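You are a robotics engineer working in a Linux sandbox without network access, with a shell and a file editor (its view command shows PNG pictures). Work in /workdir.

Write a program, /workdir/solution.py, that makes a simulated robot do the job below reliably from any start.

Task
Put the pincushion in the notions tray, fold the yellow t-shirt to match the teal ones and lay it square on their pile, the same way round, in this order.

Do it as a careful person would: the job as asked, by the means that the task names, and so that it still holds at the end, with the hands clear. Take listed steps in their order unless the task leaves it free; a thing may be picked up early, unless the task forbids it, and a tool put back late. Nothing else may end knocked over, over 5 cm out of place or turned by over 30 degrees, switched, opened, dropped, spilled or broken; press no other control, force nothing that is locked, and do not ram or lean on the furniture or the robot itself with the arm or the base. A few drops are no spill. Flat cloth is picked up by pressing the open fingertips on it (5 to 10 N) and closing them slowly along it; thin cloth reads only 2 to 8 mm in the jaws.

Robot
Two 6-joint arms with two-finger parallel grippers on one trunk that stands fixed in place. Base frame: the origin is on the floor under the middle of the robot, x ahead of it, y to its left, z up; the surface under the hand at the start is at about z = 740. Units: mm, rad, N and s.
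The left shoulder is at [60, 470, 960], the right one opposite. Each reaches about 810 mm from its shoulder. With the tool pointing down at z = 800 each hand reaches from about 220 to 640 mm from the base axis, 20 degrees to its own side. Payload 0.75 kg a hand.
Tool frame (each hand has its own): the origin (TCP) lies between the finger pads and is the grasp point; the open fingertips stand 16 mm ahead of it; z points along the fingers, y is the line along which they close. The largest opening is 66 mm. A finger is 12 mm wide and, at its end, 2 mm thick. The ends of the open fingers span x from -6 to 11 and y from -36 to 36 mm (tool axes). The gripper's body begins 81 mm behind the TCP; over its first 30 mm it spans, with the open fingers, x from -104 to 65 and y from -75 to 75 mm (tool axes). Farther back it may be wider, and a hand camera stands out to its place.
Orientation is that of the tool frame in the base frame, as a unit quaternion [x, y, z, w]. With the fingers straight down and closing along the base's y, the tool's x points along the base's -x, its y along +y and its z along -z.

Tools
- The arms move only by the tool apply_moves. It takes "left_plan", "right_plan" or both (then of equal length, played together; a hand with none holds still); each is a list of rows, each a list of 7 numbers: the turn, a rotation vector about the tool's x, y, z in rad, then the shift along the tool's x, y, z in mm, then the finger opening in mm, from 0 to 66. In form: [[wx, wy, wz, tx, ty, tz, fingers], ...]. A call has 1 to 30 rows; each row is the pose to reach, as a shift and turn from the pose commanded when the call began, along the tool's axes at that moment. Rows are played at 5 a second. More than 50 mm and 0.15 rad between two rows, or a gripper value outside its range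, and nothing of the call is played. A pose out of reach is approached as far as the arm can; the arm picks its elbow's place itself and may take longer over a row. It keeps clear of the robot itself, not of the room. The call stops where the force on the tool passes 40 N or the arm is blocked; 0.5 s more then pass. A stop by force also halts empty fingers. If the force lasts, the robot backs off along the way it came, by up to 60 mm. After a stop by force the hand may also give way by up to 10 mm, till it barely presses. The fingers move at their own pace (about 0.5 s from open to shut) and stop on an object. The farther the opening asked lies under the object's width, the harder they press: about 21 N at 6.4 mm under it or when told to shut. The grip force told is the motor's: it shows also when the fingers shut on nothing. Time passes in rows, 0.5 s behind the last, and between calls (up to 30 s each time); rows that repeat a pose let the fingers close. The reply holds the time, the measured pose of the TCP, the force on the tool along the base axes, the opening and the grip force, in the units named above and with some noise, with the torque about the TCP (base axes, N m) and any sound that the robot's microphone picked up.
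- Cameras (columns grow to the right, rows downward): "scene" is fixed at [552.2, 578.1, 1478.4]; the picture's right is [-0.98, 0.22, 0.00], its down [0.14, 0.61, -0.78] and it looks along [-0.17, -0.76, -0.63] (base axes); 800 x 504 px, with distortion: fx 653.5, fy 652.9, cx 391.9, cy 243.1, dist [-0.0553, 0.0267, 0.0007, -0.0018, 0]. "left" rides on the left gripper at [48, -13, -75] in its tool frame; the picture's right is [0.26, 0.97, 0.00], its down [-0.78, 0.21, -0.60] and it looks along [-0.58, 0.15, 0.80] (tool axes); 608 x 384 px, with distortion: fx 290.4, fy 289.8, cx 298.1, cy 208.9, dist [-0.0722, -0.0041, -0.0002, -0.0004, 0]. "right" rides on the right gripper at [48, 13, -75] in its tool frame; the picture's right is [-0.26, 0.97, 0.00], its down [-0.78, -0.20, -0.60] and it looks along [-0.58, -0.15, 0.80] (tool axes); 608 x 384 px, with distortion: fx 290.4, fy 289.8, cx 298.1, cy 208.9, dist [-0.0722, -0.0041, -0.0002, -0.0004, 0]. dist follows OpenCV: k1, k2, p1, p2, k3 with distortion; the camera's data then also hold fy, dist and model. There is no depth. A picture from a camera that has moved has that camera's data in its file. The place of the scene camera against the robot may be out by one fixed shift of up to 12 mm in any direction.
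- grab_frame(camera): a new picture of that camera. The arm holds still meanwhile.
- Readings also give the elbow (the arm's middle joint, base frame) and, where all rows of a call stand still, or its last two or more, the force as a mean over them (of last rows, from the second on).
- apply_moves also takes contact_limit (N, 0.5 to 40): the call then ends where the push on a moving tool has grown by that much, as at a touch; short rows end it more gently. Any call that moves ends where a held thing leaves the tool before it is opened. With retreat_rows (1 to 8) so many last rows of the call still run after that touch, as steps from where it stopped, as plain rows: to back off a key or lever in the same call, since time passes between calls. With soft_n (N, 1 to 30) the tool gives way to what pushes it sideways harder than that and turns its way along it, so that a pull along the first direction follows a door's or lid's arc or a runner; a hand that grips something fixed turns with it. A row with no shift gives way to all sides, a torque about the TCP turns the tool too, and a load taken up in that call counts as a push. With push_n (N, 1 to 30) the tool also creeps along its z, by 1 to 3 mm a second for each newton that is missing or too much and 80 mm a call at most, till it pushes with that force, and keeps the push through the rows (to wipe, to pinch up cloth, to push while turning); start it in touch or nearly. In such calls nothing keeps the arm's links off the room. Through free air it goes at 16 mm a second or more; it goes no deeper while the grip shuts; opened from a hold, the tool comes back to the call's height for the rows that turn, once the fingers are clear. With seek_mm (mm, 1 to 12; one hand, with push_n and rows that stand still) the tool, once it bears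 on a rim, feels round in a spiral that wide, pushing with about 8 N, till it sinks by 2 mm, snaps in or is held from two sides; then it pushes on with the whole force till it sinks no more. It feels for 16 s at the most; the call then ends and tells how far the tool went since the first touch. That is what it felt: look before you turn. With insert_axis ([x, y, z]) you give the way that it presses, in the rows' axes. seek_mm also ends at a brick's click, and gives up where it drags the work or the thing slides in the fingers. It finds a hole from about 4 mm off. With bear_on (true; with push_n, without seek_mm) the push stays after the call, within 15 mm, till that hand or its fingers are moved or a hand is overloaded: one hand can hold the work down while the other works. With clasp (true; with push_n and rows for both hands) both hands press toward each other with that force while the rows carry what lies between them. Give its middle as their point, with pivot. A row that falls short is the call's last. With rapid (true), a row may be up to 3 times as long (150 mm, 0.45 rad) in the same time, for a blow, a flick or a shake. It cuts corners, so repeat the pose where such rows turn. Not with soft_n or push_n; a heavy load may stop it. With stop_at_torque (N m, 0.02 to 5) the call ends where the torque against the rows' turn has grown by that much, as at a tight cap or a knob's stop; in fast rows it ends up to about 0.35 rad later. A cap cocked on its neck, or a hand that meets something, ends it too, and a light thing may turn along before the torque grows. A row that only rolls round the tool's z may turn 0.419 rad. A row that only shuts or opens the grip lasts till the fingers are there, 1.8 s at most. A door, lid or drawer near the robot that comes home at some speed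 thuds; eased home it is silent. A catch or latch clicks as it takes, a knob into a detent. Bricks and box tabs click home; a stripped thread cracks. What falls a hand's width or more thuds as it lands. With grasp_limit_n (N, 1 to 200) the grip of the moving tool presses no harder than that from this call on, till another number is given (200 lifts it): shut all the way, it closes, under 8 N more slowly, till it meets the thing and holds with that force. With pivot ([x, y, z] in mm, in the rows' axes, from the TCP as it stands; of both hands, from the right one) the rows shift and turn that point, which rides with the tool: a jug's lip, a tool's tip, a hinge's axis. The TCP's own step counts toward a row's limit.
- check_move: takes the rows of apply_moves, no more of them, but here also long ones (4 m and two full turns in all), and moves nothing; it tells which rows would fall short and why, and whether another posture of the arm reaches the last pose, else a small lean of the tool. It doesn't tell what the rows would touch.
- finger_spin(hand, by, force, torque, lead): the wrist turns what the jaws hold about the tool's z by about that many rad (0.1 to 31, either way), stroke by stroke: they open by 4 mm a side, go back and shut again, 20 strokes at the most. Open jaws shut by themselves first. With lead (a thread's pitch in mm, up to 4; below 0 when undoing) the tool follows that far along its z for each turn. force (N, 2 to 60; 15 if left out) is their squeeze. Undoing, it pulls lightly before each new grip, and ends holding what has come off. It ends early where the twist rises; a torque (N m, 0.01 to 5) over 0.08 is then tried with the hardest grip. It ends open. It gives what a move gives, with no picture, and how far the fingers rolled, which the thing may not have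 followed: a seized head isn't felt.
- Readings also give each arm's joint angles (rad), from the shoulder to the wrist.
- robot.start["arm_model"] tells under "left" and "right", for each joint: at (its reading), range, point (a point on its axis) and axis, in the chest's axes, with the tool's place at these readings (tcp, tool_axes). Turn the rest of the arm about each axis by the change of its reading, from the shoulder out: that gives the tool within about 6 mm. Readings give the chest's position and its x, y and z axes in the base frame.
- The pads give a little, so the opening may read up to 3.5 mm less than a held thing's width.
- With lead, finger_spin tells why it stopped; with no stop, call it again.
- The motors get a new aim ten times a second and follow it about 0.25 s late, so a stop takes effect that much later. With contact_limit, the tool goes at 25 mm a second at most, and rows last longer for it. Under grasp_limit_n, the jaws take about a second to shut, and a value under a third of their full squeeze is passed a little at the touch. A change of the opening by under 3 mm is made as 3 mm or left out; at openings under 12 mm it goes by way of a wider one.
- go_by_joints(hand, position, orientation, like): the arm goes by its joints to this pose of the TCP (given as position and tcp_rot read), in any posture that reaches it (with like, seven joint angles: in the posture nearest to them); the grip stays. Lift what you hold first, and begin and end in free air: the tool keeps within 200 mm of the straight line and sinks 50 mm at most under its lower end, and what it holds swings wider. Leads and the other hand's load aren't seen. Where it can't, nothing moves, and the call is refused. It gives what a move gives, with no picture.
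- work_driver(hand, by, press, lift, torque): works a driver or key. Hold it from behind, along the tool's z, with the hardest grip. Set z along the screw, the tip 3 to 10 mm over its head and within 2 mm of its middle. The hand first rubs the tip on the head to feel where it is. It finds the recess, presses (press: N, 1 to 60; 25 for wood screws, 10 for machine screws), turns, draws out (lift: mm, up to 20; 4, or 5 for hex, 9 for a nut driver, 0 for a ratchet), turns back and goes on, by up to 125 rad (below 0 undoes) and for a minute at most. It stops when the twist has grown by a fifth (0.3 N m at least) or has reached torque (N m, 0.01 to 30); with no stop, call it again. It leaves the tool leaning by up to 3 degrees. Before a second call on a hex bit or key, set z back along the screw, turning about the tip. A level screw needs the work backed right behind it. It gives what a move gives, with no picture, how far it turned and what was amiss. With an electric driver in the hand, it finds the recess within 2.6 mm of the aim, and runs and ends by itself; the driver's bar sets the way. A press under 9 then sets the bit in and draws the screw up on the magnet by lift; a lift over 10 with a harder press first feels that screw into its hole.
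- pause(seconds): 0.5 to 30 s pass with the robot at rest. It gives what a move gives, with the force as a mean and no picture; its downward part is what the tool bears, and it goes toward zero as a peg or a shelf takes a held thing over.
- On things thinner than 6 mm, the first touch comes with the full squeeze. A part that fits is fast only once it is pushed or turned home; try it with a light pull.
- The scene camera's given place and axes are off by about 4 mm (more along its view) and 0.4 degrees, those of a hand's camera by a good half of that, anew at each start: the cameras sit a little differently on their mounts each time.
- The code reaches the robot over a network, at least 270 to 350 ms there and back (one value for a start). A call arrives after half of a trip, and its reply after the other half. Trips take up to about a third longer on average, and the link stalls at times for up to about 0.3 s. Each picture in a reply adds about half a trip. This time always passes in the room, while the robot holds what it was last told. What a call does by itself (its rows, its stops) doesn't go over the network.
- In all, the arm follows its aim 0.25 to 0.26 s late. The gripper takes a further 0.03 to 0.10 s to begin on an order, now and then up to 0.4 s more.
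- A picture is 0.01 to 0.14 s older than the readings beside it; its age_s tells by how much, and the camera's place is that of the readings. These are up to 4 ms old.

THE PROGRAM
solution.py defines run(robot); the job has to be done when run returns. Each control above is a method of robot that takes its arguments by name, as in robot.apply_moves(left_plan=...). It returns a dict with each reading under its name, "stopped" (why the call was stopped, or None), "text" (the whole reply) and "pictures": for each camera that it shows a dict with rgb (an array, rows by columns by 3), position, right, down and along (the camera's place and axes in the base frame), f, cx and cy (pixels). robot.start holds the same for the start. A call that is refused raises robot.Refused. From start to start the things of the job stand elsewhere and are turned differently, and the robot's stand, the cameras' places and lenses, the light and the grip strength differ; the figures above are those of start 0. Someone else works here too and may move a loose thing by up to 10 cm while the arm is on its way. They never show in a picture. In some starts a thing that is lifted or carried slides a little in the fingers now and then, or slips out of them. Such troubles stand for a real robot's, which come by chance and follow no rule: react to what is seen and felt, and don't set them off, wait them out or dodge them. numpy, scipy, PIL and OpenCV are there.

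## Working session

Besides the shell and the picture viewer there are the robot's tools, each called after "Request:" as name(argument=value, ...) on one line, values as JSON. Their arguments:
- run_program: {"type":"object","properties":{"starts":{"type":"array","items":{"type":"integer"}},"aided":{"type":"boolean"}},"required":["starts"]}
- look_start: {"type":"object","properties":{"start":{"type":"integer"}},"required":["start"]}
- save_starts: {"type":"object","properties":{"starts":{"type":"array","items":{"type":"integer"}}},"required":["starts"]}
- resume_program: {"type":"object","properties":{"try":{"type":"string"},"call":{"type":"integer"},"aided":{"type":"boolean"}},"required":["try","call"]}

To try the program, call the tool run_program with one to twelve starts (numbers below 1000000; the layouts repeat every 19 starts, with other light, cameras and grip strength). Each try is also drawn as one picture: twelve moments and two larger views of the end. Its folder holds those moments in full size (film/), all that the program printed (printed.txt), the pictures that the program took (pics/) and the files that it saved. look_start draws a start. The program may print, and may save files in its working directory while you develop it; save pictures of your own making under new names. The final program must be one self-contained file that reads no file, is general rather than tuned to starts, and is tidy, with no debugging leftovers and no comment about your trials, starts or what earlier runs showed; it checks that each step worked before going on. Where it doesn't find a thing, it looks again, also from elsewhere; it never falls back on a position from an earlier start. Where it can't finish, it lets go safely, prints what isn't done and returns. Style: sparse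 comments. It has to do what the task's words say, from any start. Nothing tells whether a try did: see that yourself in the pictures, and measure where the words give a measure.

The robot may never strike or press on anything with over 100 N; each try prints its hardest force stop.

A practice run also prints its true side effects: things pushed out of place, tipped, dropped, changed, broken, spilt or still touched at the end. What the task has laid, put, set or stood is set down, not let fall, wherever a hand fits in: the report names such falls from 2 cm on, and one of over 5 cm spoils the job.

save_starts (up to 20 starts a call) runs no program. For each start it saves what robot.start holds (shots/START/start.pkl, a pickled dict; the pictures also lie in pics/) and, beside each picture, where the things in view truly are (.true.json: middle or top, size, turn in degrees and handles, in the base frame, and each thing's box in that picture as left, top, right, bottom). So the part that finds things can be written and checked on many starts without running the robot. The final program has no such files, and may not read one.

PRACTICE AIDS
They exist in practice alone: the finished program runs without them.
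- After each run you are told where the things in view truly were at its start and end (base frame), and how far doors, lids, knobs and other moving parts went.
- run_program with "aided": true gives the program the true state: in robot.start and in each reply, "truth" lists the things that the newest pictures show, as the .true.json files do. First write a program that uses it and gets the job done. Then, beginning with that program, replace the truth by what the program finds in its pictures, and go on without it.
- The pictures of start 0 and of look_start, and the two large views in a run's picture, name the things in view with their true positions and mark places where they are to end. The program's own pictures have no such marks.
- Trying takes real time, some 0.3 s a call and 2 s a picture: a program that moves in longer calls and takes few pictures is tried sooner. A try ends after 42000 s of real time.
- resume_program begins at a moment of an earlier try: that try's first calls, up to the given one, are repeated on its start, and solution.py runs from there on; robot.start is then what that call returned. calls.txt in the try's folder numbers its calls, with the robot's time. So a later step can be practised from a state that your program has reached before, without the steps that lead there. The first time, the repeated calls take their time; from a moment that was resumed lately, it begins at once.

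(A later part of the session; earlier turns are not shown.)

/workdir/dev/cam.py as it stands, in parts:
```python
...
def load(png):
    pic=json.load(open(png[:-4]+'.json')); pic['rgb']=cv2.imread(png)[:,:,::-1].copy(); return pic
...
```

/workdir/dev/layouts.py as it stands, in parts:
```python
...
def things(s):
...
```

```bash
cd /workdir; for s in 0 1 2 4 6 8 9 11 12 13 14 17; do echo "== $s"; grep -h -E "^(VAR|NOTE|STACK|TEXT)" runs/020_start$s/log.txt | cut -c1-260; done; cat dev/folds.py dev/rows.py dev/close.py
```

```text
== 0
VAR ('A', 56, -20, 0)
NOTE side1 [637.6  -8.9] -1.7 5.585756263418956 [-66.3 -71.1 -74.2 -76.8 -79.8 -80.7 -81.6 -76.4]
NOTE strip [638.2  13. ] 0.3 [152.1 152.4 154.4 158.4 158.4 160.4 160.4 160.4 160.4 160.4 166.4 170.2 174.1 172.4] [-380.   -86.7    3.5   91.2]
NOTE packet [419.7  10.5] 2.0 [166.  168.1 170.1 172.1 178.  182.  186.  188.  188.1 190.  190.  190. ] [-95.1 -95.6  98.   97.7]
STACK stack v41 c120 corners [[83.0, 7.0], [-8.0, 181.0], [-137.0, 79.0], [-48.0, -60.0]] neck [60. 52.] top 820.0 teal [390.0, -491.0, 770.0] -92.0 ext [-144.  -88.   79.  146.] est [-0. 17.]
STACK stack v44 c129 corners [[83.0, 7.0], [-74.0, 180.0], [-137.0, 77.0], [-49.0, -60.0]] neck [59. 52.] top 820.0 teal [390.0, -491.0, 770.0] -92.0 ext [-144.  -88.   79.  143.] est [-0. 17.]
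== 1
VAR ('B', 56, -20, 0)
NOTE side1 [634.6   3.2] 0.4 4.475690595330171 [-68.8 -73.1 -77.4 -79.7 -82.  -86.3 -86.6 -90.9]
NOTE strip [634.5  21.6] 1.4 [142.1 144.1 148.1 152.1 158.  160.1 162.1 164.1 162.1 164.  166.  168.1 170.1 170.1] [-375.5  -84.9   10.6   91.3]
NOTE packet [422.   16.3] 2.0 [158.2 158.2 156.2 158.1 160.2 164.  166.1 168.1 172.2 174.3 174.3 176.1] [-95.6 -88.9  99.4  87.9]
STACK stack v45 c136 corners [[64.0, -50.0], [43.0, 108.0], [-117.0, 78.0], [-79.0, -88.0]] neck [72. 11.] top 825.0 teal [365.0, -385.0, 770.0] -70.0 ext [-124.  -93.   84.  120.] est [ 8. -5.]
STACK stack v48 c145 corners [[64.0, -50.0], [44.0, 106.0], [-117.0, 78.0], [-80.0, -88.0]] neck [72. 11.] top 825.0 teal [366.0, -387.0, 770.0] -70.0 ext [-125.  -95.   84.  109.] est [ 8. -3.]
== 2
VAR ('C', 56, -20, 0)
NOTE side1 [632.1 -10.6] -3.7 6.398730585632384 [-74.2 -78.1 -81.2 -81.  -80.4 -81.5 -77.1 -70.1]
NOTE strip [634.9  33.1] 0.3 [128.6 132.8 134.9 140.4 146.3 152.9 155.  156.5 157.  159.  161.  165.1 167.1 167.1] [-375.1  -80.7    9.4   89.1]
NOTE packet [420.5  36.6] 2.9 [162.  160.1 160.1 162.  164.  166.1 168.  170.  170.  168.1 170.  168.1] [-94.8 -85.2 102.   88. ]
STACK stack v39 c112 corners [[48.0, -78.0], [58.0, 108.0], [-107.0, 81.0], [-88.0, -90.0]] neck [85. 30.] top 831.0 teal [327.0, -316.0, 770.0] -75.0 ext [-119.  -91.   90.  107.] est [-6.  4.]
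STACK stack v42 c121 corners [[50.0, -77.0], [58.0, 104.0], [-108.0, 80.0], [-87.0, -91.0]] neck [84. 32.] top 831.0 teal [327.0, -317.0, 770.0] -76.0 ext [-121.  -92.   90.  105.] est [-5.  5.]
== 4
VAR ('A', 56, -20, 18)
NOTE side1 [634.5   1.8] -1.6 4.7509915870617965 [-74.8 -81.6 -84.6 -85.5 -84.3 -83.2 -80.1 -74.8]
NOTE strip [635.1  22.7] -0.2 [148.3 152.1 154.3 158.2 164.2 166.3 170.3 170.3 170.3 168.3 170.3 174.3 174.3 170.3] [-383.3  -87.4    7.    91.2]
NOTE packet [418.2  17.6] 2.1 [172. 172. 174. 176. 180. 184. 186. 192. 194. 198. 200. 202.] [ -96.6 -101.8   94.3  100.7]
STACK stack v49 c152 corners [[75.0, 10.0], [10.0, 189.0], [-120.0, 112.0], [-42.0, -55.0]] neck [63. 60.] top 817.0 teal [399.0, -429.0, 770.0] -80.0 ext [-127.  -81.   74.  180.] est [3. 7.]
STACK stack v52 c162 corners [[75.0, 10.0], [-54.0, 189.0], [-122.0, 107.0], [-42.0, -55.0]] neck [63. 59.] top 817.0 teal [401.0, -441.0, 770.0] -80.0 ext [-128.  -93.   75.  163.] est [ 3. 20.]
== 6
VAR ('B', 56, -20, 18)
NOTE side1 [635.1   7.1] 1.6 5.360411608333218 [-66.3 -69.4 -76.6 -81.7 -82.8 -87.9 -89.1 -88.1]
NOTE strip [634.4  31. ] 4.1 [132.2 138.2 144.1 146.3 148.3 150.3 150.3 154.2 156.2 157.8 160.  164.  162.3 166. ] [-377.4  -82.8    6.6   87.3]
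NOTE packet [419.5  21.6] 6.1 [161.9 160.9 159.9 158.6 162.4 166.6 170.7 172.8 172.8 172.6 175.8 178. ] [-93.6 -87.9  97.5  90.7]
STACK stack v42 c122 corners [[75.0, -22.0], [40.0, 113.0], [-121.0, 64.0], [-73.0, -101.0]] neck [57. 19.] top 828.0 teal [363.0, -457.0, 770.0] -76.0 ext [-127. -101.   76.  108.] est [-0.  8.]
STACK stack v45 c131 corners [[75.0, -22.0], [42.0, 105.0], [-121.0, 64.0], [-73.0, -101.0]] neck [57. 19.] top 828.0 teal [363.0, -457.0, 770.0] -76.0 ext [-127. -100.   77.  103.] est [-0.  8.]
== 8
VAR ('C', 56, -20, 18)
NOTE side1 [657.1   3.5] -1.9 3.174894644107689 [-76.  -76.7 -77.4 -79.8 -82.5 -87.2 -88.2 -88.9]
NOTE strip [658.4  43.2] 1.5 [162.4 164.4 166.4 168.4 170.4 170.4 172.4 174.2 174.4 174.4 176.4 180.1 180.4 178.2] [-379.1  -91.     4.5   89.5]
NOTE packet [440.  42.] 3.0 [172.4 172.1 170.3 170.3 176.1 178.1 182.2 184.3 188.3 190.4 190.3 186.4] [-93.5 -96.1 101.8  95.2]
STACK stack v41 c120 corners [[63.0, -89.0], [56.0, 110.0], [-98.0, 87.0], [-86.0, -89.0]] neck [81.  7.] top 832.0 teal [425.0, -396.0, 770.0] -92.0 ext [-106. -103.   92.  110.] est [-2. -2.]
STACK stack v44 c129 corners [[63.0, -89.0], [55.0, 100.0], [-98.0, 87.0], [-86.0, -89.0]] neck [81.  7.] top 832.0 teal [425.0, -396.0, 770.0] -92.0 ext [-104. -103.   92.  108.] est [-2. -2.]
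== 9
VAR ('A', 44, -20, 14)
NOTE side1 [637.8  -5. ] -0.8 3.909903151650278 [-65.4 -68.8 -72.2 -73.8 -77.2 -80.7 -82.1 -79.6]
NOTE strip [638.1  18. ] 0.6 [162.1 164.1 164.1 164.1 162.1 162.1 160.1 162.1 162.1 162.1 164.1 168.1 172.1 170.1] [-380.6  -85.1    1.4   86.9]
NOTE packet [414.9  14.7] 1.4 [166.  168.  168.1 168.1 168.1 170.1 174.  174.1 176.1 176.1 178.  176. ] [-93.7 -89.5  99.9  90. ]
STACK stack v44 c130 corners [[65.0, -73.0], [74.0, 107.0], [-92.0, 105.0], [-89.0, -74.0]] neck [79. 10.] top 827.0 teal [403.0, -440.0, 770.0] -63.0 ext [-105. -115.   92.   96.] est [ 4. 24.]
== 11
VAR ('B', 44, -20, 14)
NOTE side1 [633.4  -9.7] -4.6 4.754409149011212 [-76.7 -77.5 -79.9 -79.  -77.9 -76.7 -73.5 -70.2]
NOTE strip [636.3  25.7] -0.3 [151.3 149.1 152.8 153.3 155.3 155.3 155.3 155.4 153.3 154.6 157.4 160.9 163.4 163.4] [-380.1  -80.3    4.    84.1]
NOTE packet [414.4  21.3] -6.7 [160.  162.  162.  164.  164.  172.  174.  176.  178.  172.  168.  168.1] [-92.7 -86.1  98.8  90.2]
STACK stack v48 c145 corners [[64.0, -45.0], [59.0, 85.0], [-109.0, 58.0], [-84.0, -97.0]] neck [57. -5.] top 825.0 teal [299.0, -260.0, 770.0] -86.0 ext [-120.  -98.   80.   95.] est [ 2. -1.]
== 12
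VAR ('C', 44, -20, 14)
NOTE side1 [631.4  23.2] -2.0 4.1347654030959795 [-74.8 -77.3 -79.6 -80.5 -81.1 -83.7 -86.3 -84.5]
NOTE strip [633.4  79. ] 5.6 [150.5 150.5 154.5 154.5 154.5 156.5 156.5 158.5 158.5 158.5 162.4 168.4 170.5 172.5] [-375.8  -86.9   11.8   85.3]
NOTE packet [423.1  62.3] 4.6 [164.6 163.6 163.2 162.8 166.8 168.8 178.7 187.3 190.  188.  185.9 183.5] [-93.9 -95.7  95.7  97.3]
STACK stack v44 c131 corners [[80.0, 6.0], [10.0, 184.0], [-111.0, 130.0], [-81.0, -30.0]] neck [68. 57.] top 824.0 teal [346.0, -410.0, 770.0] -82.0 ext [-138. -201.   80.  239.] est [-2. 41.]
STACK stack v47 c141 corners [[80.0, 8.0], [14.0, 187.0], [-113.0, 129.0], [-81.0, -30.0]] neck [67. 58.] top 824.0 teal [351.0, -419.0, 770.0] -79.0 ext [-138. -197.   84.  239.] est [-3. 50.]
== 13
VAR ('A', 56, -36, 14)
NOTE side1 [676.2   0.1] -0.8 7.476657009108769 [-70.6 -70.1 -71.5 -71.  -68.4 -67.9 -69.3 -58.7]
NOTE strip [676.6  28.9] 2.7 [152.1 154.2 156.2 156.2 156.2 156.2 158.2 156.2 158.2 154.2 160.2 164.2 166.2 164.1] [-384.7  -83.3   -2.1   83.3]
NOTE packet [449.7  23.3] 3.3 [162.3 164.5 168.3 172.2 172.7 176.2 182.2 184.7 182.1 180.6 182.  178.5] [-92.2 -92.6  97.5  92.5]
STACK stack v46 c138 corners [[40.0, -36.0], [41.0, 115.0], [-120.0, 63.0], [-82.0, -95.0]] neck [59. 20.] top 831.0 teal [316.0, -424.0, 770.0] -89.0 ext [-123. -101.   71.  119.] est [-2. -1.]
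STACK stack v49 c147 corners [[39.0, -37.0], [41.0, 112.0], [-120.0, 63.0], [-83.0, -95.0]] neck [60. 18.] top 831.0 teal [316.0, -429.0, 770.0] -89.0 ext [-121. -102.   73.  105.] est [-2.  4.]
== 14
VAR ('B', 56, -36, 14)
NOTE side1 [632.8   9.9] 0.1 4.2642811834118115 [-77.3 -77.4 -75.5 -71.5 -67.6 -73.7 -79.8 -75.8]
NOTE strip [632.8  24.6] -0.1 [154. 158. 162. 162. 164. 166. 166. 166. 164. 164. 166. 166. 176. 178.] [-376.9  -92.8    5.1   87.2]
NOTE packet [412.8  25.5] -0.9 [170. 170. 168. 172. 176. 182. 182. 180. 186. 190. 190. 192.] [-94.  -98.7  99.7  95. ]
STACK stack v46 c135 corners [[43.0, 247.0], [13.0, 437.0], [-149.0, 394.0], [-84.0, 226.0]] neck [ 41. 368.] top 783.0 teal [375.0, -326.0, 770.0] -102.0 ext [-196. -240. -105.  149.] est [5. 1.]
STACK stack v49 c144 corners [[43.0, 247.0], [13.0, 437.0], [-149.0, 394.0], [-84.0, 226.0]] neck [ 41. 368.] top 783.0 teal [375.0, -326.0, 770.0] -102.0 ext [-216. -240. -105.  241.] est [5. 1.]
== 17
VAR ('C', 56, -36, 14)
import sys,glob,cv2,numpy as np,re
# folds.py run starts size : the see-mosaics from the flat shirt on
run=sys.argv[1]; S=int(sys.argv[3]); per=int(sys.argv[4]) if len(sys.argv)>4 else 2; rows=[]
for n in sys.argv[2].split(','):
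    d=f'runs/{run}_start{n}'; L=open(d+'/log.txt').read()
    if '< spread' not in L: continue
    k=int(re.findall(r'SHOT (\d+) see',L[:L.index('< spread')])[-1]); ims=[]
    for j in range(k,k+4):
        f=glob.glob(d+f'/m{j:02d}_see.png')
        if not f: ims.append(np.zeros((S,S,3),np.uint8)); continue
        im=cv2.imread(f[0])[25:285,25:285]; im=cv2.resize(im,(S,S),interpolation=cv2.INTER_AREA if S<260 else cv2.INTER_CUBIC); cv2.putText(im,f'{n}:{j}',(3,12),0,0.45,(0,140,0),1); ims.append(im)
    rows.append(np.hstack(ims))
while len(rows)%per: rows.append(0*rows[0])
cv2.imwrite('tmp/a.png',np.vstack([np.hstack(rows[i:i+per]) for i in range(0,len(rows),per)]))
import sys,glob,cv2,numpy as np
# rows.py run starts [size] [first:last]
run=sys.argv[1]; S=int(sys.argv[3]) if len(sys.argv)>3 else 190; sl=slice(*[int(a) if a else None for a in sys.argv[4].split(':')]) if len(sys.argv)>4 else slice(None); rows=[]
for n in sys.argv[2].split(','):
    ims=[]
    for f in sorted(glob.glob(f'runs/{run}_start{n}/m[0-9]*.png'))[sl]:
        im=cv2.imread(f)
        if im.shape[1]==330: im=im[10:,25:315]
        im=cv2.resize(im,(S,S),interpolation=cv2.INTER_AREA if S<im.shape[0] else cv2.INTER_CUBIC); cv2.putText(im,n+':'+f.split('/')[-1][1:3],(3,12),0,0.45,(0,140,0),1); ims.append(im)
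    if ims: rows.append(np.hstack(ims))
W=max(r.shape[1] for r in rows); cv2.imwrite('tmp/a.png',np.vstack([cv2.copyMakeBorder(r,0,0,0,W-r.shape[1],0) for r in rows]))
import sys,glob,pickle,cv2,numpy as np
# close.py run starts [n last right views] [size]
rows=[]; k=int(sys.argv[3]) if len(sys.argv)>3 else 5; S=int(sys.argv[4]) if len(sys.argv)>4 else 340
for n in sys.argv[2].split(','):
    ims=[]
    for f in sorted(glob.glob(f'/workdir/runs/{sys.argv[1]}_start{n}/v*_right.pkl'))[-k:]:
        v=pickle.load(open(f,'rb')); im=cv2.imdecode(v['jpg'],1)[:,:,::-1]; im=np.clip(im*1.25,0,255).astype(np.uint8)
        b,g,r=[im[...,i].astype(float) for i in range(3)]; m=(b<.6*g)&(g>.6*r)&(r>60); m=cv2.erode(m.astype(np.uint8),np.ones((15,15)))>0; y,x=np.nonzero(m); c=(int(np.median(x)),int(np.median(y))) if len(x) else (300,100)
        im=cv2.resize(cv2.getRectSubPix(im,(210,210),c),(S,S),interpolation=cv2.INTER_CUBIC); cv2.putText(im,n,(3,14),0,0.5,(0,140,0),1); ims.append(im)
    rows.append(np.hstack(ims))
cv2.imwrite('/workdir/tmp/a.png',np.vstack(rows))
```

```bash
cd /workdir && cat > dev/stacks.py <<'E'
import sys,glob,cv2,numpy as np
run=sys.argv[1]; idx=int(sys.argv[3]) if len(sys.argv)>3 else 0; ims=[]
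for n in sys.argv[2].split(','):
    f=sorted(glob.glob(f'runs/{run}_start{n}/k[0-9]*.png'))
    for g in (f if idx==99 else f[idx:][:1] if idx>=0 else f[idx:][:1]):
        im=cv2.imread(g); cv2.putText(im,n+':'+g.split('/')[-1][1:3],(3,14),0,0.5,(0,140,0),1); ims.append(im)
per=5
while len(ims)%per: ims.append(0*ims[0])
cv2.imwrite('tmp/a.png',np.vstack([np.hstack(ims[i:i+per]) for i in range(0,len(ims),per)]))
E
python3 dev/stacks.py 020 0,1,2,4,6,8,9,11,12,13 0; cp tmp/a.png tmp/b.png; python3 dev/folds.py 020 0,1,2,4,6,8,9,11,12,13,14 190
```

```text
(no output)
```

View /workdir/tmp/b.png

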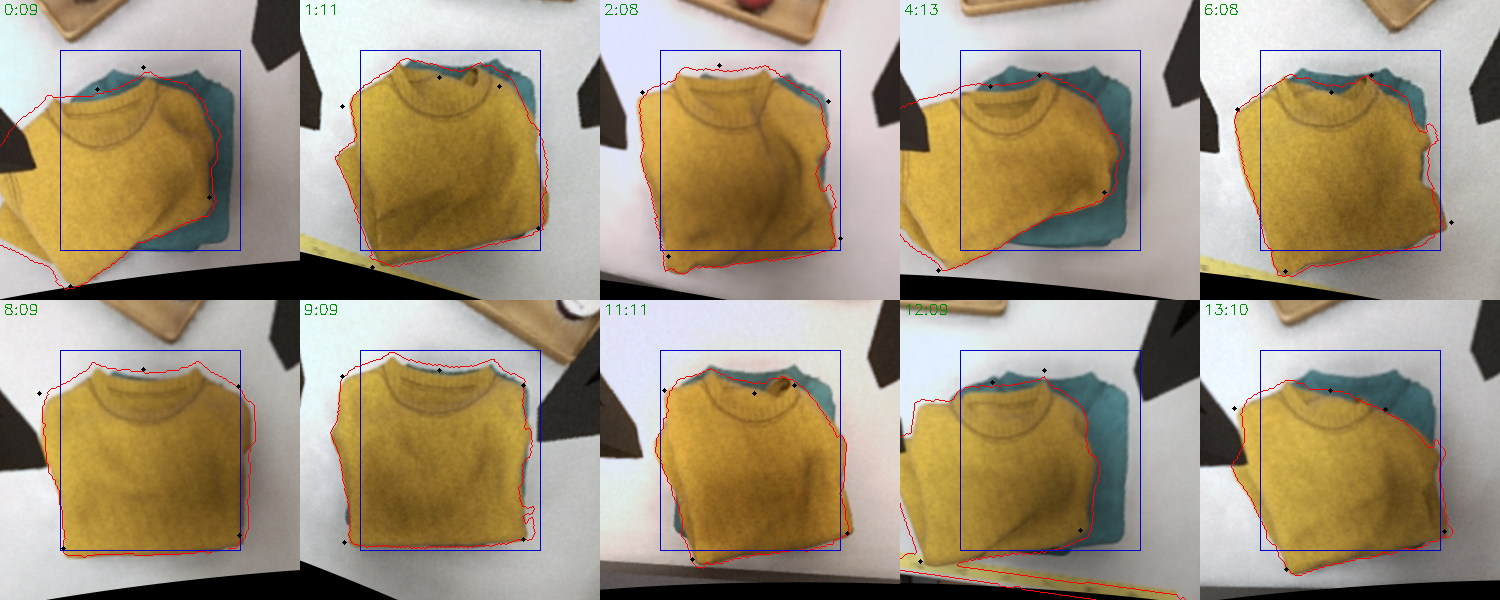

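View /workdir/tmp/a.png

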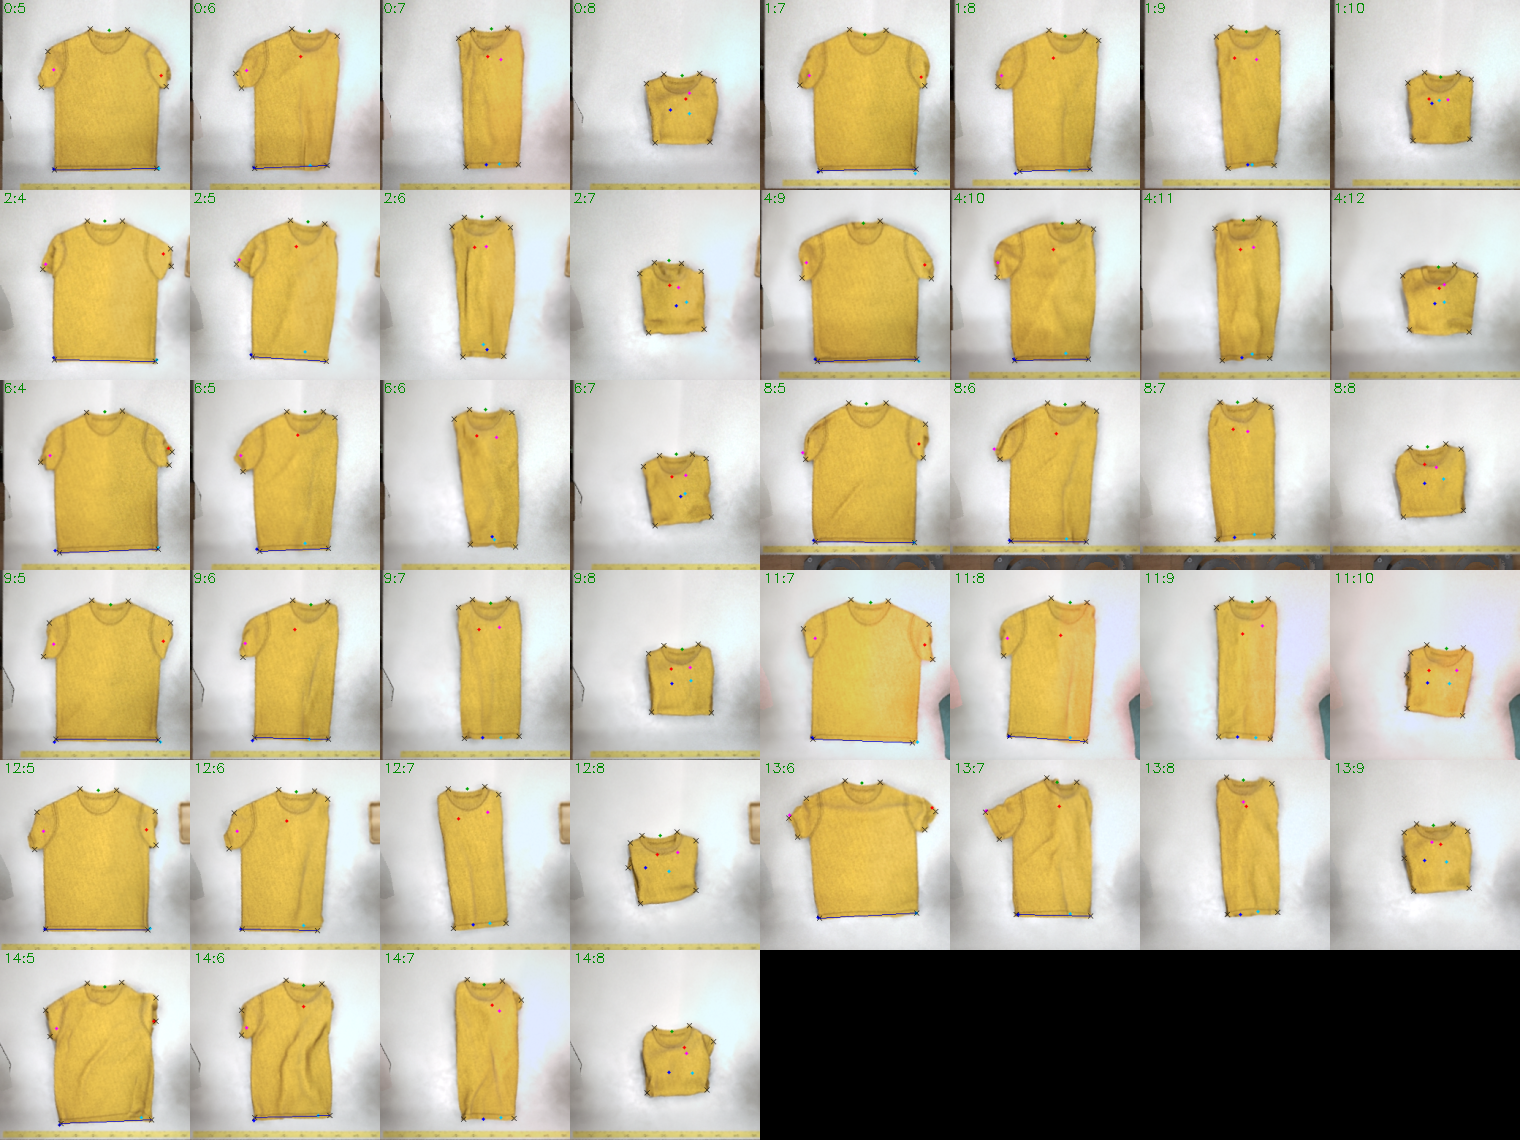

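```bash
cd /workdir && cat dev/layouts.py | head -30; python3 - <<'E'
import sys; sys.path.insert(0,'dev')
import layouts, numpy as np, pickle, glob
for n in range(19):
    T=layouts.things(n); T.update({k:v for k,v in layouts.things(n+19).items() if k not in T})
    f=glob.glob(f'runs/0[12]*_start{n}/state.pkl'); s=pickle.load(open(sorted(f)[-1],'rb'))['sides'].round() if f else None
    print(n, T['teal_top']['centre'][:2], T['teal_top']['yaw']+90, T['teal_top']['size'], 'tray', T['notions tray']['top'][:2], T['notions tray']['yaw'], s, [k for k in T if k not in('teal_top','teal_low','notions tray','pincushion','yellow t-shirt')])
E
ls runs/020_start0 | head -80 | tr '\n' ' '
```

```text
import json,glob,numpy as np,pickle
def things(s):
    T={}
    for f in glob.glob(f'shots/{s}/pics/*.true.json'):
        for t in json.load(open(f))['things']:
            n=t['name']
            if 'teal' in n: n='teal_top' if t['centre'][2]>760 else 'teal_low'
            if n=='notions tray' and 'top' not in t: continue
            T[n]=t
    return T
def box(c,size,yaw):
    a=np.radians(yaw); R=np.array([[np.cos(a),-np.sin(a)],[np.sin(a),np.cos(a)]])
    return np.array(c[:2])+np.array([[1,1],[1,-1],[-1,-1],[-1,1]])*np.array(size[:2])/2@R.T
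if __name__=='__main__':
  for s in range(19):
    T=things(s); T.update({k:v for k,v in things(s+19).items() if k not in T})
    tr=T['notions tray']; p=T['teal_top']; Y=T['yellow t-shirt']
    B=box(tr['top'],[170,110],tr['yaw']); P=box(p['centre'],p['size'],p['yaw'])
    A=np.array(Y['own_corners'][2])
    print(s,'pin',T['pincushion']['centre'][:2],'heap',Y['centre'][:2],'A',A[:2],'dR %.0f dL %.0f'%(np.hypot(*(A[:2]-[60,-470])),np.hypot(*(A[:2]-[60,470]))),'pile',p['centre'][:2],p['yaw'],'left',P[P[:,1].argmax()].round(),'tray',tr['top'][:2],'left',B[B[:,1].argmax()].round())
0 [393.0, -470.0] -7.0 [180.0, 199.0, 20.0] tray [617.0, -439.0] -54.0 [ 216.  876. -684.  313.] ['binding reel']
1 [365.0, -385.0] 20.0 [180.0, 199.0, 20.0] tray [605.0, -369.0] -76.0 [ 226.  888. -687.  307.] ['binding reel']
2 [327.0, -316.0] 15.0 [180.0, 199.0, 20.0] tray [538.0, -276.0] -96.0 [ 161.  825. -635.  365.] ['binding reel']
3 [324.0, -542.0] 9.0 [180.0, 199.0, 20.0] tray [553.0, -401.0] -57.0 None ['binding reel']
4 [398.0, -420.0] 8.0 [180.0, 199.0, 20.0] tray [616.0, -370.0] -72.0 [ 220.  884. -683.  316.] ['binding reel', 'fabric bolt']
5 [332.0, -437.0] -6.0 [180.0, 199.0, 20.0] tray [556.0, -327.0] -76.0 None ['binding reel']
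6 [363.0, -457.0] 14.0 [180.0, 199.0, 20.0] tray [606.0, -446.0] -126.0 [ 214.  875. -682.  310.] ['binding reel']
7 [302.0, -362.0] 12.0 [180.0, 199.0, 20.0] tray [563.0, -353.0] -53.0 None ['binding reel', 'fabric bolt']
8 [425.0, -396.0] -2.0 [180.0, 199.0, 20.0] tray [648.0, -386.0] -126.0 [ 264.  925. -636.  361.] ['binding reel']
9 [391.0, -417.0] 23.0 [180.0, 199.0, 20.0] tray [617.0, -445.0] -96.0 [ 223.  885. -683.  313.] []
10 [354.0, -443.0] -10.0 [180.0, 199.0, 20.0] tray [574.0, -350.0] -75.0 None ['binding reel']
11 [299.0, -260.0] 4.0 [180.0, 199.0, 20.0] tray [559.0, -308.0] -102.0 [ 168.  832. -630.  368.] ['binding reel']
12 [343.0, -369.0] -1.0 [180.0, 199.0, 20.0] tray [554.0, -243.0] -84.0 [ 215.  877. -633.  364.] ['binding reel']
13 [316.0, -424.0] 1.0 [180.0, 199.0, 20.0] tray [551.0, -396.0] -63.0 [ 167.  828. -635.  363.] ['binding reel', 'fabric bolt']
14 [375.0, -326.0] -12.0 [180.0, 199.0, 20.0] tray [609.0, -320.0] -62.0 [ 222.  885. -632.  363.] ['binding reel']
15 [324.0, -361.0] 16.0 [180.0, 199.0, 20.0] tray [567.0, -247.0] -118.0 None ['binding reel']
16 [338.0, -443.0] 14.0 [180.0, 199.0, 20.0] tray [587.0, -269.0] -72.0 None []
17 [314.0, -347.0] 11.0 [180.0, 199.0, 20.0] tray [559.0, -352.0] -74.0 [ 177.  838. -634.  360.] []
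18 [416.0, -344.0] -4.0 [180.0, 199.0, 20.0] tray [633.0, -359.0] -82.0 None ['binding reel']
calls.txt film film.png k09_stack.png k11_stack.png log.txt m01_see.png m02_see.png m03_see.png m04_see.png m05_see.png m06_see.png m07_see.png m08_see.png pics printed.txt s10_laid.png s12_nudged.png solution.py state.pkl v001_left.pkl v002_left.pkl v003_left.pkl v004_left.pkl v005_left.pkl v006_right.pkl v007_right.pkl v008_right.pkl v009_right.pkl v010_right.pkl v011_right.pkl v012_left.pkl v013_right.pkl v014_left.pkl v015_right.pkl v016_right.pkl v017_right.pkl v018_left.pkl v019_right.pkl v020_right.pkl v021_left.pkl v022_right.pkl v023_left.pkl v024_right.pkl v025_left.pkl v026_right.pkl v027_left.pkl v028_right.pkl v029_left.pkl v030_right.pkl v031_left.pkl v032_right.pkl v033_left.pkl v034_right.pkl v035_left.pkl v036_right.pkl v037_right.pkl v038_right.pkl v039_right.pkl v040_right.pkl v041_right.pkl v042_right.pkl v043_right.pkl v044_right.pkl 
```

View /workdir/runs/020_start8/film.png

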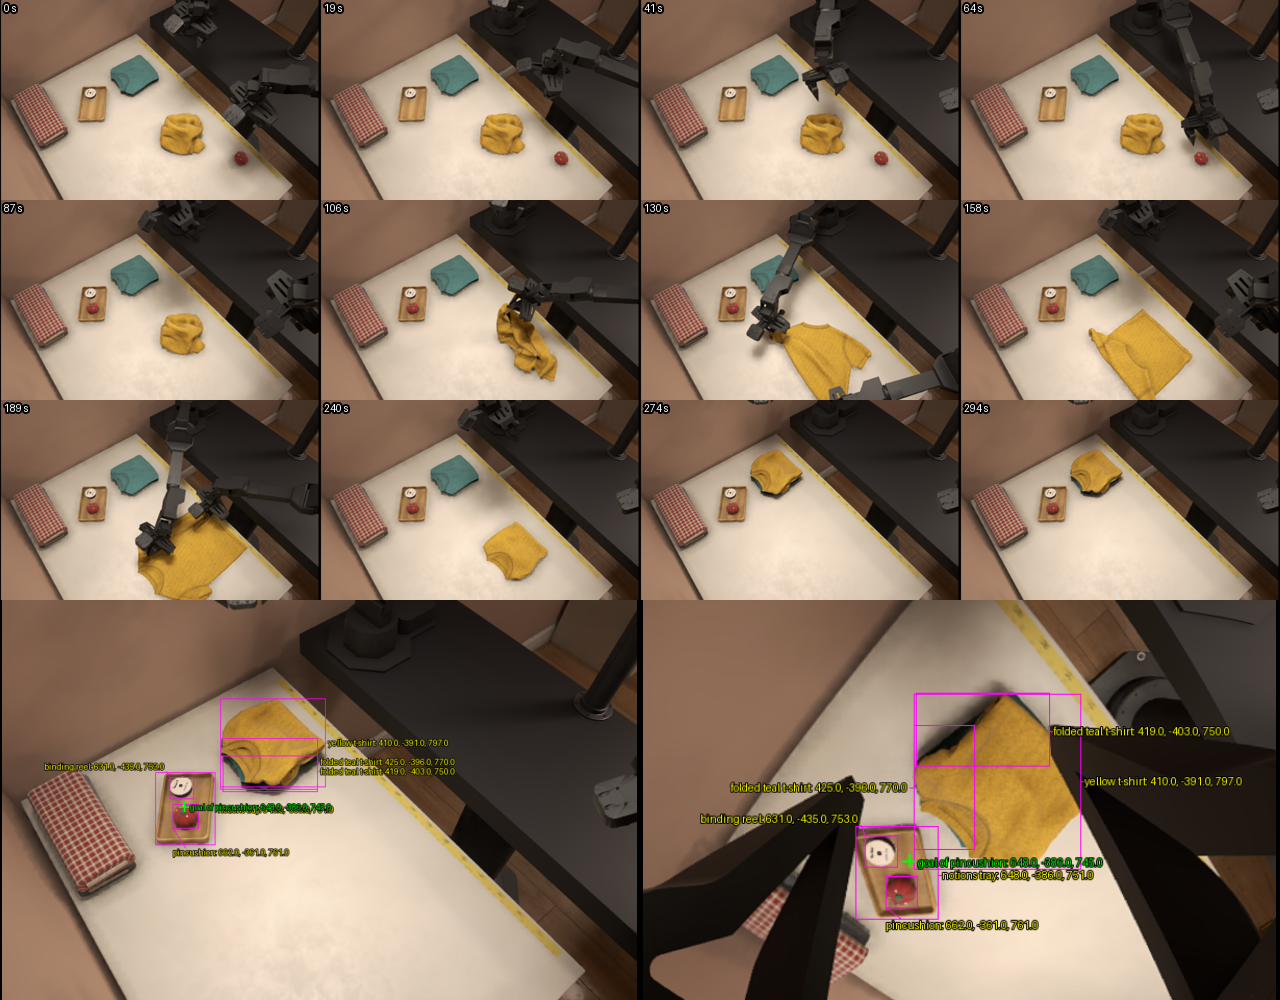

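```bash
cd /workdir && python3 - <<'E'
import cv2,numpy as np
ims=[cv2.imread(f'shots/{n}/pics/000_scene.png') for n in (3,0,16,11)]
cv2.imwrite('tmp/a.png',np.vstack([np.hstack(ims[:2]),np.hstack(ims[2:])]))
E
ls shots/3/pics; cat shots/3/pics/000_scene.json
```

```text
000_left.json
000_left.png
000_left.true.json
000_right.json
000_right.png
000_right.true.json
000_scene.json
000_scene.png
000_scene.true.json
{"position": [449.9, 485.3, 1576.4], "right": [-0.9897, 0.143, 0.0], "down": [0.1062, 0.735, -0.6697], "along": [-0.0958, -0.6628, -0.7426], "f": 634.4, "cx": 391.9, "cy": 243.1, "fy": 633.9, "dist": [-0.0553, 0.0267, 0.0007, -0.0018, 0], "model": "radial", "age_s": 0.042}
```

View /workdir/tmp/a.png

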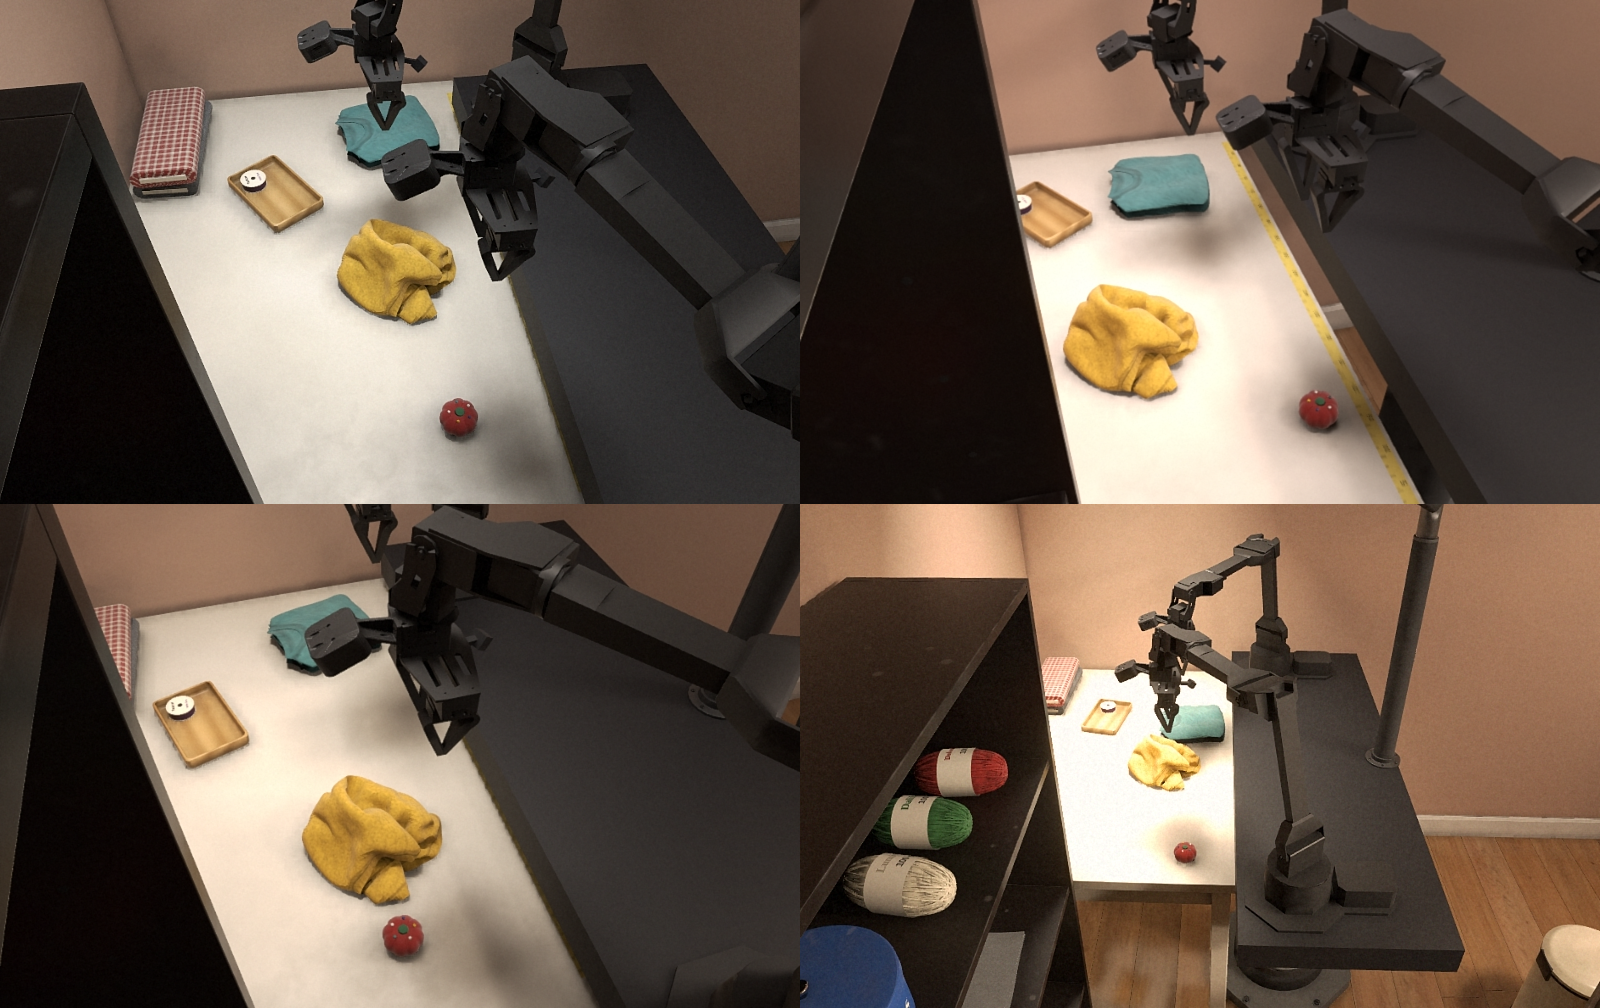

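```bash
cd /workdir && python3 - <<'E'
import json,numpy as np,cv2
def g(n,px,z):
    c=json.load(open(f'shots/{n}/pics/000_scene.json')); K=np.array([[c['f'],0,c['cx']],[0,c['fy'],c['cy']],[0,0,1]])
    xy=cv2.undistortPoints(np.array([[px]],float),K,np.array(c['dist']))[0,0]; d=xy[0]*np.array(c['right'])+xy[1]*np.array(c['down'])+np.array(c['along']); p=np.array(c['position']); return (p+d*(z-p[2])/d[2]).round()
print(g(11,(700,335),0),g(3,(785,238),0),g(0,(540,326),0),g(3,(280,97),740),g(3,(400,97),780))
E
sed -n 1,12p runs/020_start14/log.txt | cut -c1-160; grep -n -A14 "> slide_onto" runs/020_start14/log.txt | cut -c1-230 | head -40; python3 dev/rows.py 020 17 160
```

```text
[-986. -649.    0.] [-1097.  -752.     0.] [-210. -707.    0.] [ 528. -736.  740.] [ 269. -641.  780.]
VAR ('B', 56, -36, 14)
> survey c0
  c1 t=2.3 w=2 | l [260, 260, 1100, -30, 0, 0, 66] err [-2.   1.7  5.7] F [ 3 -4  4] op 66.0 | r [260, -260, 1100, 30, 0, 0, 66] err [-0.7 -1.8  5.4] F [3 4 3] 
  c4 t=6.8 w=5 | l [290, 190, 1065, 0, -20, 0, 66] err [0.3 1.3 0.4] F [-6  6 -5] op 66.0 
  c6 t=9.7 w=8 | l [440, 150, 985, 10, 20, 3, 66] err [-0.1  0.9 -1.2] F [ 1 -1  2] op 66.0 
  c8 t=13.6 w=11 | l [360, 170, 1095, -70, 2, -5, 66] err [-1.7  0.3  0.6] F [ 0  0 -4] op 66.0 
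  c10 t=16.7 w=14 | l [330, 60, 950, -115, 6, 14, 66] err [-1.6 -1.4 -0.7] F [-5 11 -3] op 66.0 
  c12 t=20.6 w=17 | l [290, -10, 965, -40, 0, 0, 66] err [ 1.  -1.4 -0.4] F [-3  8 -2] op 66.0 
  c14 t=23.8 w=19 | l [260, 260, 1100, -30, 0, 0, 66] err [-2.7  1.4 -3.5] F [ 3 -4  4] op 66.0 
  c15 t=25.6 w=21 | r [320, -400, 1095, 30, -13, -7, 66] err [-1.   0.1  0.7] F [-6 -2 -4] op 66.0 
  c17 t=29.1 w=23 | r [460, -330, 1135, -30, 13, -7, 66] err [-0.3 -1.2 -0.1] F [-6 -3 -6] op 66.0 
  c19 t=31.9 w=26 | r [300, -410, 985, -40, -15, 13, 66] err [ 1.3 -0.   0. ] F [6 0 2] op 66.0 
140:> slide_onto_pile c119
141-PINCH {'right': ([379.0, -41.0], 'hem1@26')}
142-  c120 t=283.4 w=2197 | r [379, -41, 769, -1, 0, 14, 56] err [-1.9  1.   0.3] F [0 1 2] op 56.0 
143-  c121 t=286.3 w=2278 | r [376, -44, 747, -1, 0, 14, 33] err [0. 0. 0.] F [1 2 2] op 32.8 stopped in row 10 (right hand): the force on the tool passed its limit at 44 N (the readings are from after the stop); the commanded pos
144-  c122 t=288.6 w=2336 | r [376, -44, 797, -1, 0, 14, 34] err [ 3.1  4.5 12.7] F [-1  0 -4] op 32.4 
145-  held False
146-< slide_onto_pile False
147-  c123 t=291.3 w=2348 | l [329, 178, 1137, -3, -18, -11, 66] err [ 0.9  0.8 -0.8] F [-7  5 -6] op 66.0 | r [345, -142, 1150, -19, -19, 21, 66] err [ 0.3 -0.1  8.1] F [-9 -6 -6] op 66.0 
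148-SHOT 9 see c126 v43 {'own_corners': [[383.0, 43.0, 742.0], [383.0, -24.0, 741.0], [451.0, -2.0, 746.0], [435.0, -9.0, 763.0]], 'neck': [493.0, 31.0, 742.0], 'lies_open': 0.29, 'top_z': 784.0, 'corners': [[465.0, -86.0, 749.0],
149-  area 31552.0 hem None flat None
150:> slide_onto_pile c126
151-PINCH {'right': ([375.0, -50.0], 'hem1@28')}
152-  c127 t=297.6 w=2359 | r [375, -50, 769, -1, 0, 14, 56] err [-0.1 -0.9  0.9] F [2 1 3] op 56.8 
153-  c128 t=300.4 w=2407 | r [373, -56, 747, -1, 0, 14, 38] err [0. 0. 0.] F [2 2 2] op 38.4 stopped in row 10 (right hand): the force on the tool passed its limit at 42 N (the readings are from after the stop); the commanded pos
154-  c129 t=302.6 w=2453 | r [373, -56, 797, -1, 0, 14, 34] err [ 3.6  4.5 12.2] F [ 0  0 -4] op 32.0 
155-  held False
156-< slide_onto_pile False
157-  c130 t=305.1 w=2465 | r [329, -189, 1070, -20, -11, 4, 66] err [ 2.3 -1.2  9.7] F [ 0  0 -4] op 66.0 
158-  c132 t=308.0 w=2468 | r [364, -335, 1070, 20, -11, -4, 66] err [-0.3 -1.5  5.5] F [6 4 2] op 66.0 
159-  c134 t=311.0 w=2472 | r [326, -432, 1070, 60, -6, -10, 66] err [-0.2 -0.9  3.5] F [6 2 3] op 66.0 
160-STACK stack v46 c135 corners [[43.0, 247.0], [13.0, 437.0], [-149.0, 394.0], [-84.0, 226.0]] neck [ 41. 368.] top 783.0 teal [375.0, -326.0, 770.0] -102.0 ext [-196. -240. -105.  149.] est [5. 1.]
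161-SCENE 11 laid c136 {'own_corners': [[383.0, 35.0, 742.0], [384.0, -32.0, 741.0], [451.0, -8.0, 745.0], [435.0, -17.0, 764.0]], 'neck': [492.0, 25.0, 742.0], 'top_z': 783.0} [375.0, -326.0, 770.0]
162-> nudge c136
163-  c138 t=323.1 w=2483 | r [200, -166, 875, 78, -4, -18, 66] err [1.6 3.1 6.9] F [ 2  6 -1] op 66.0 
164-< nudge None
```

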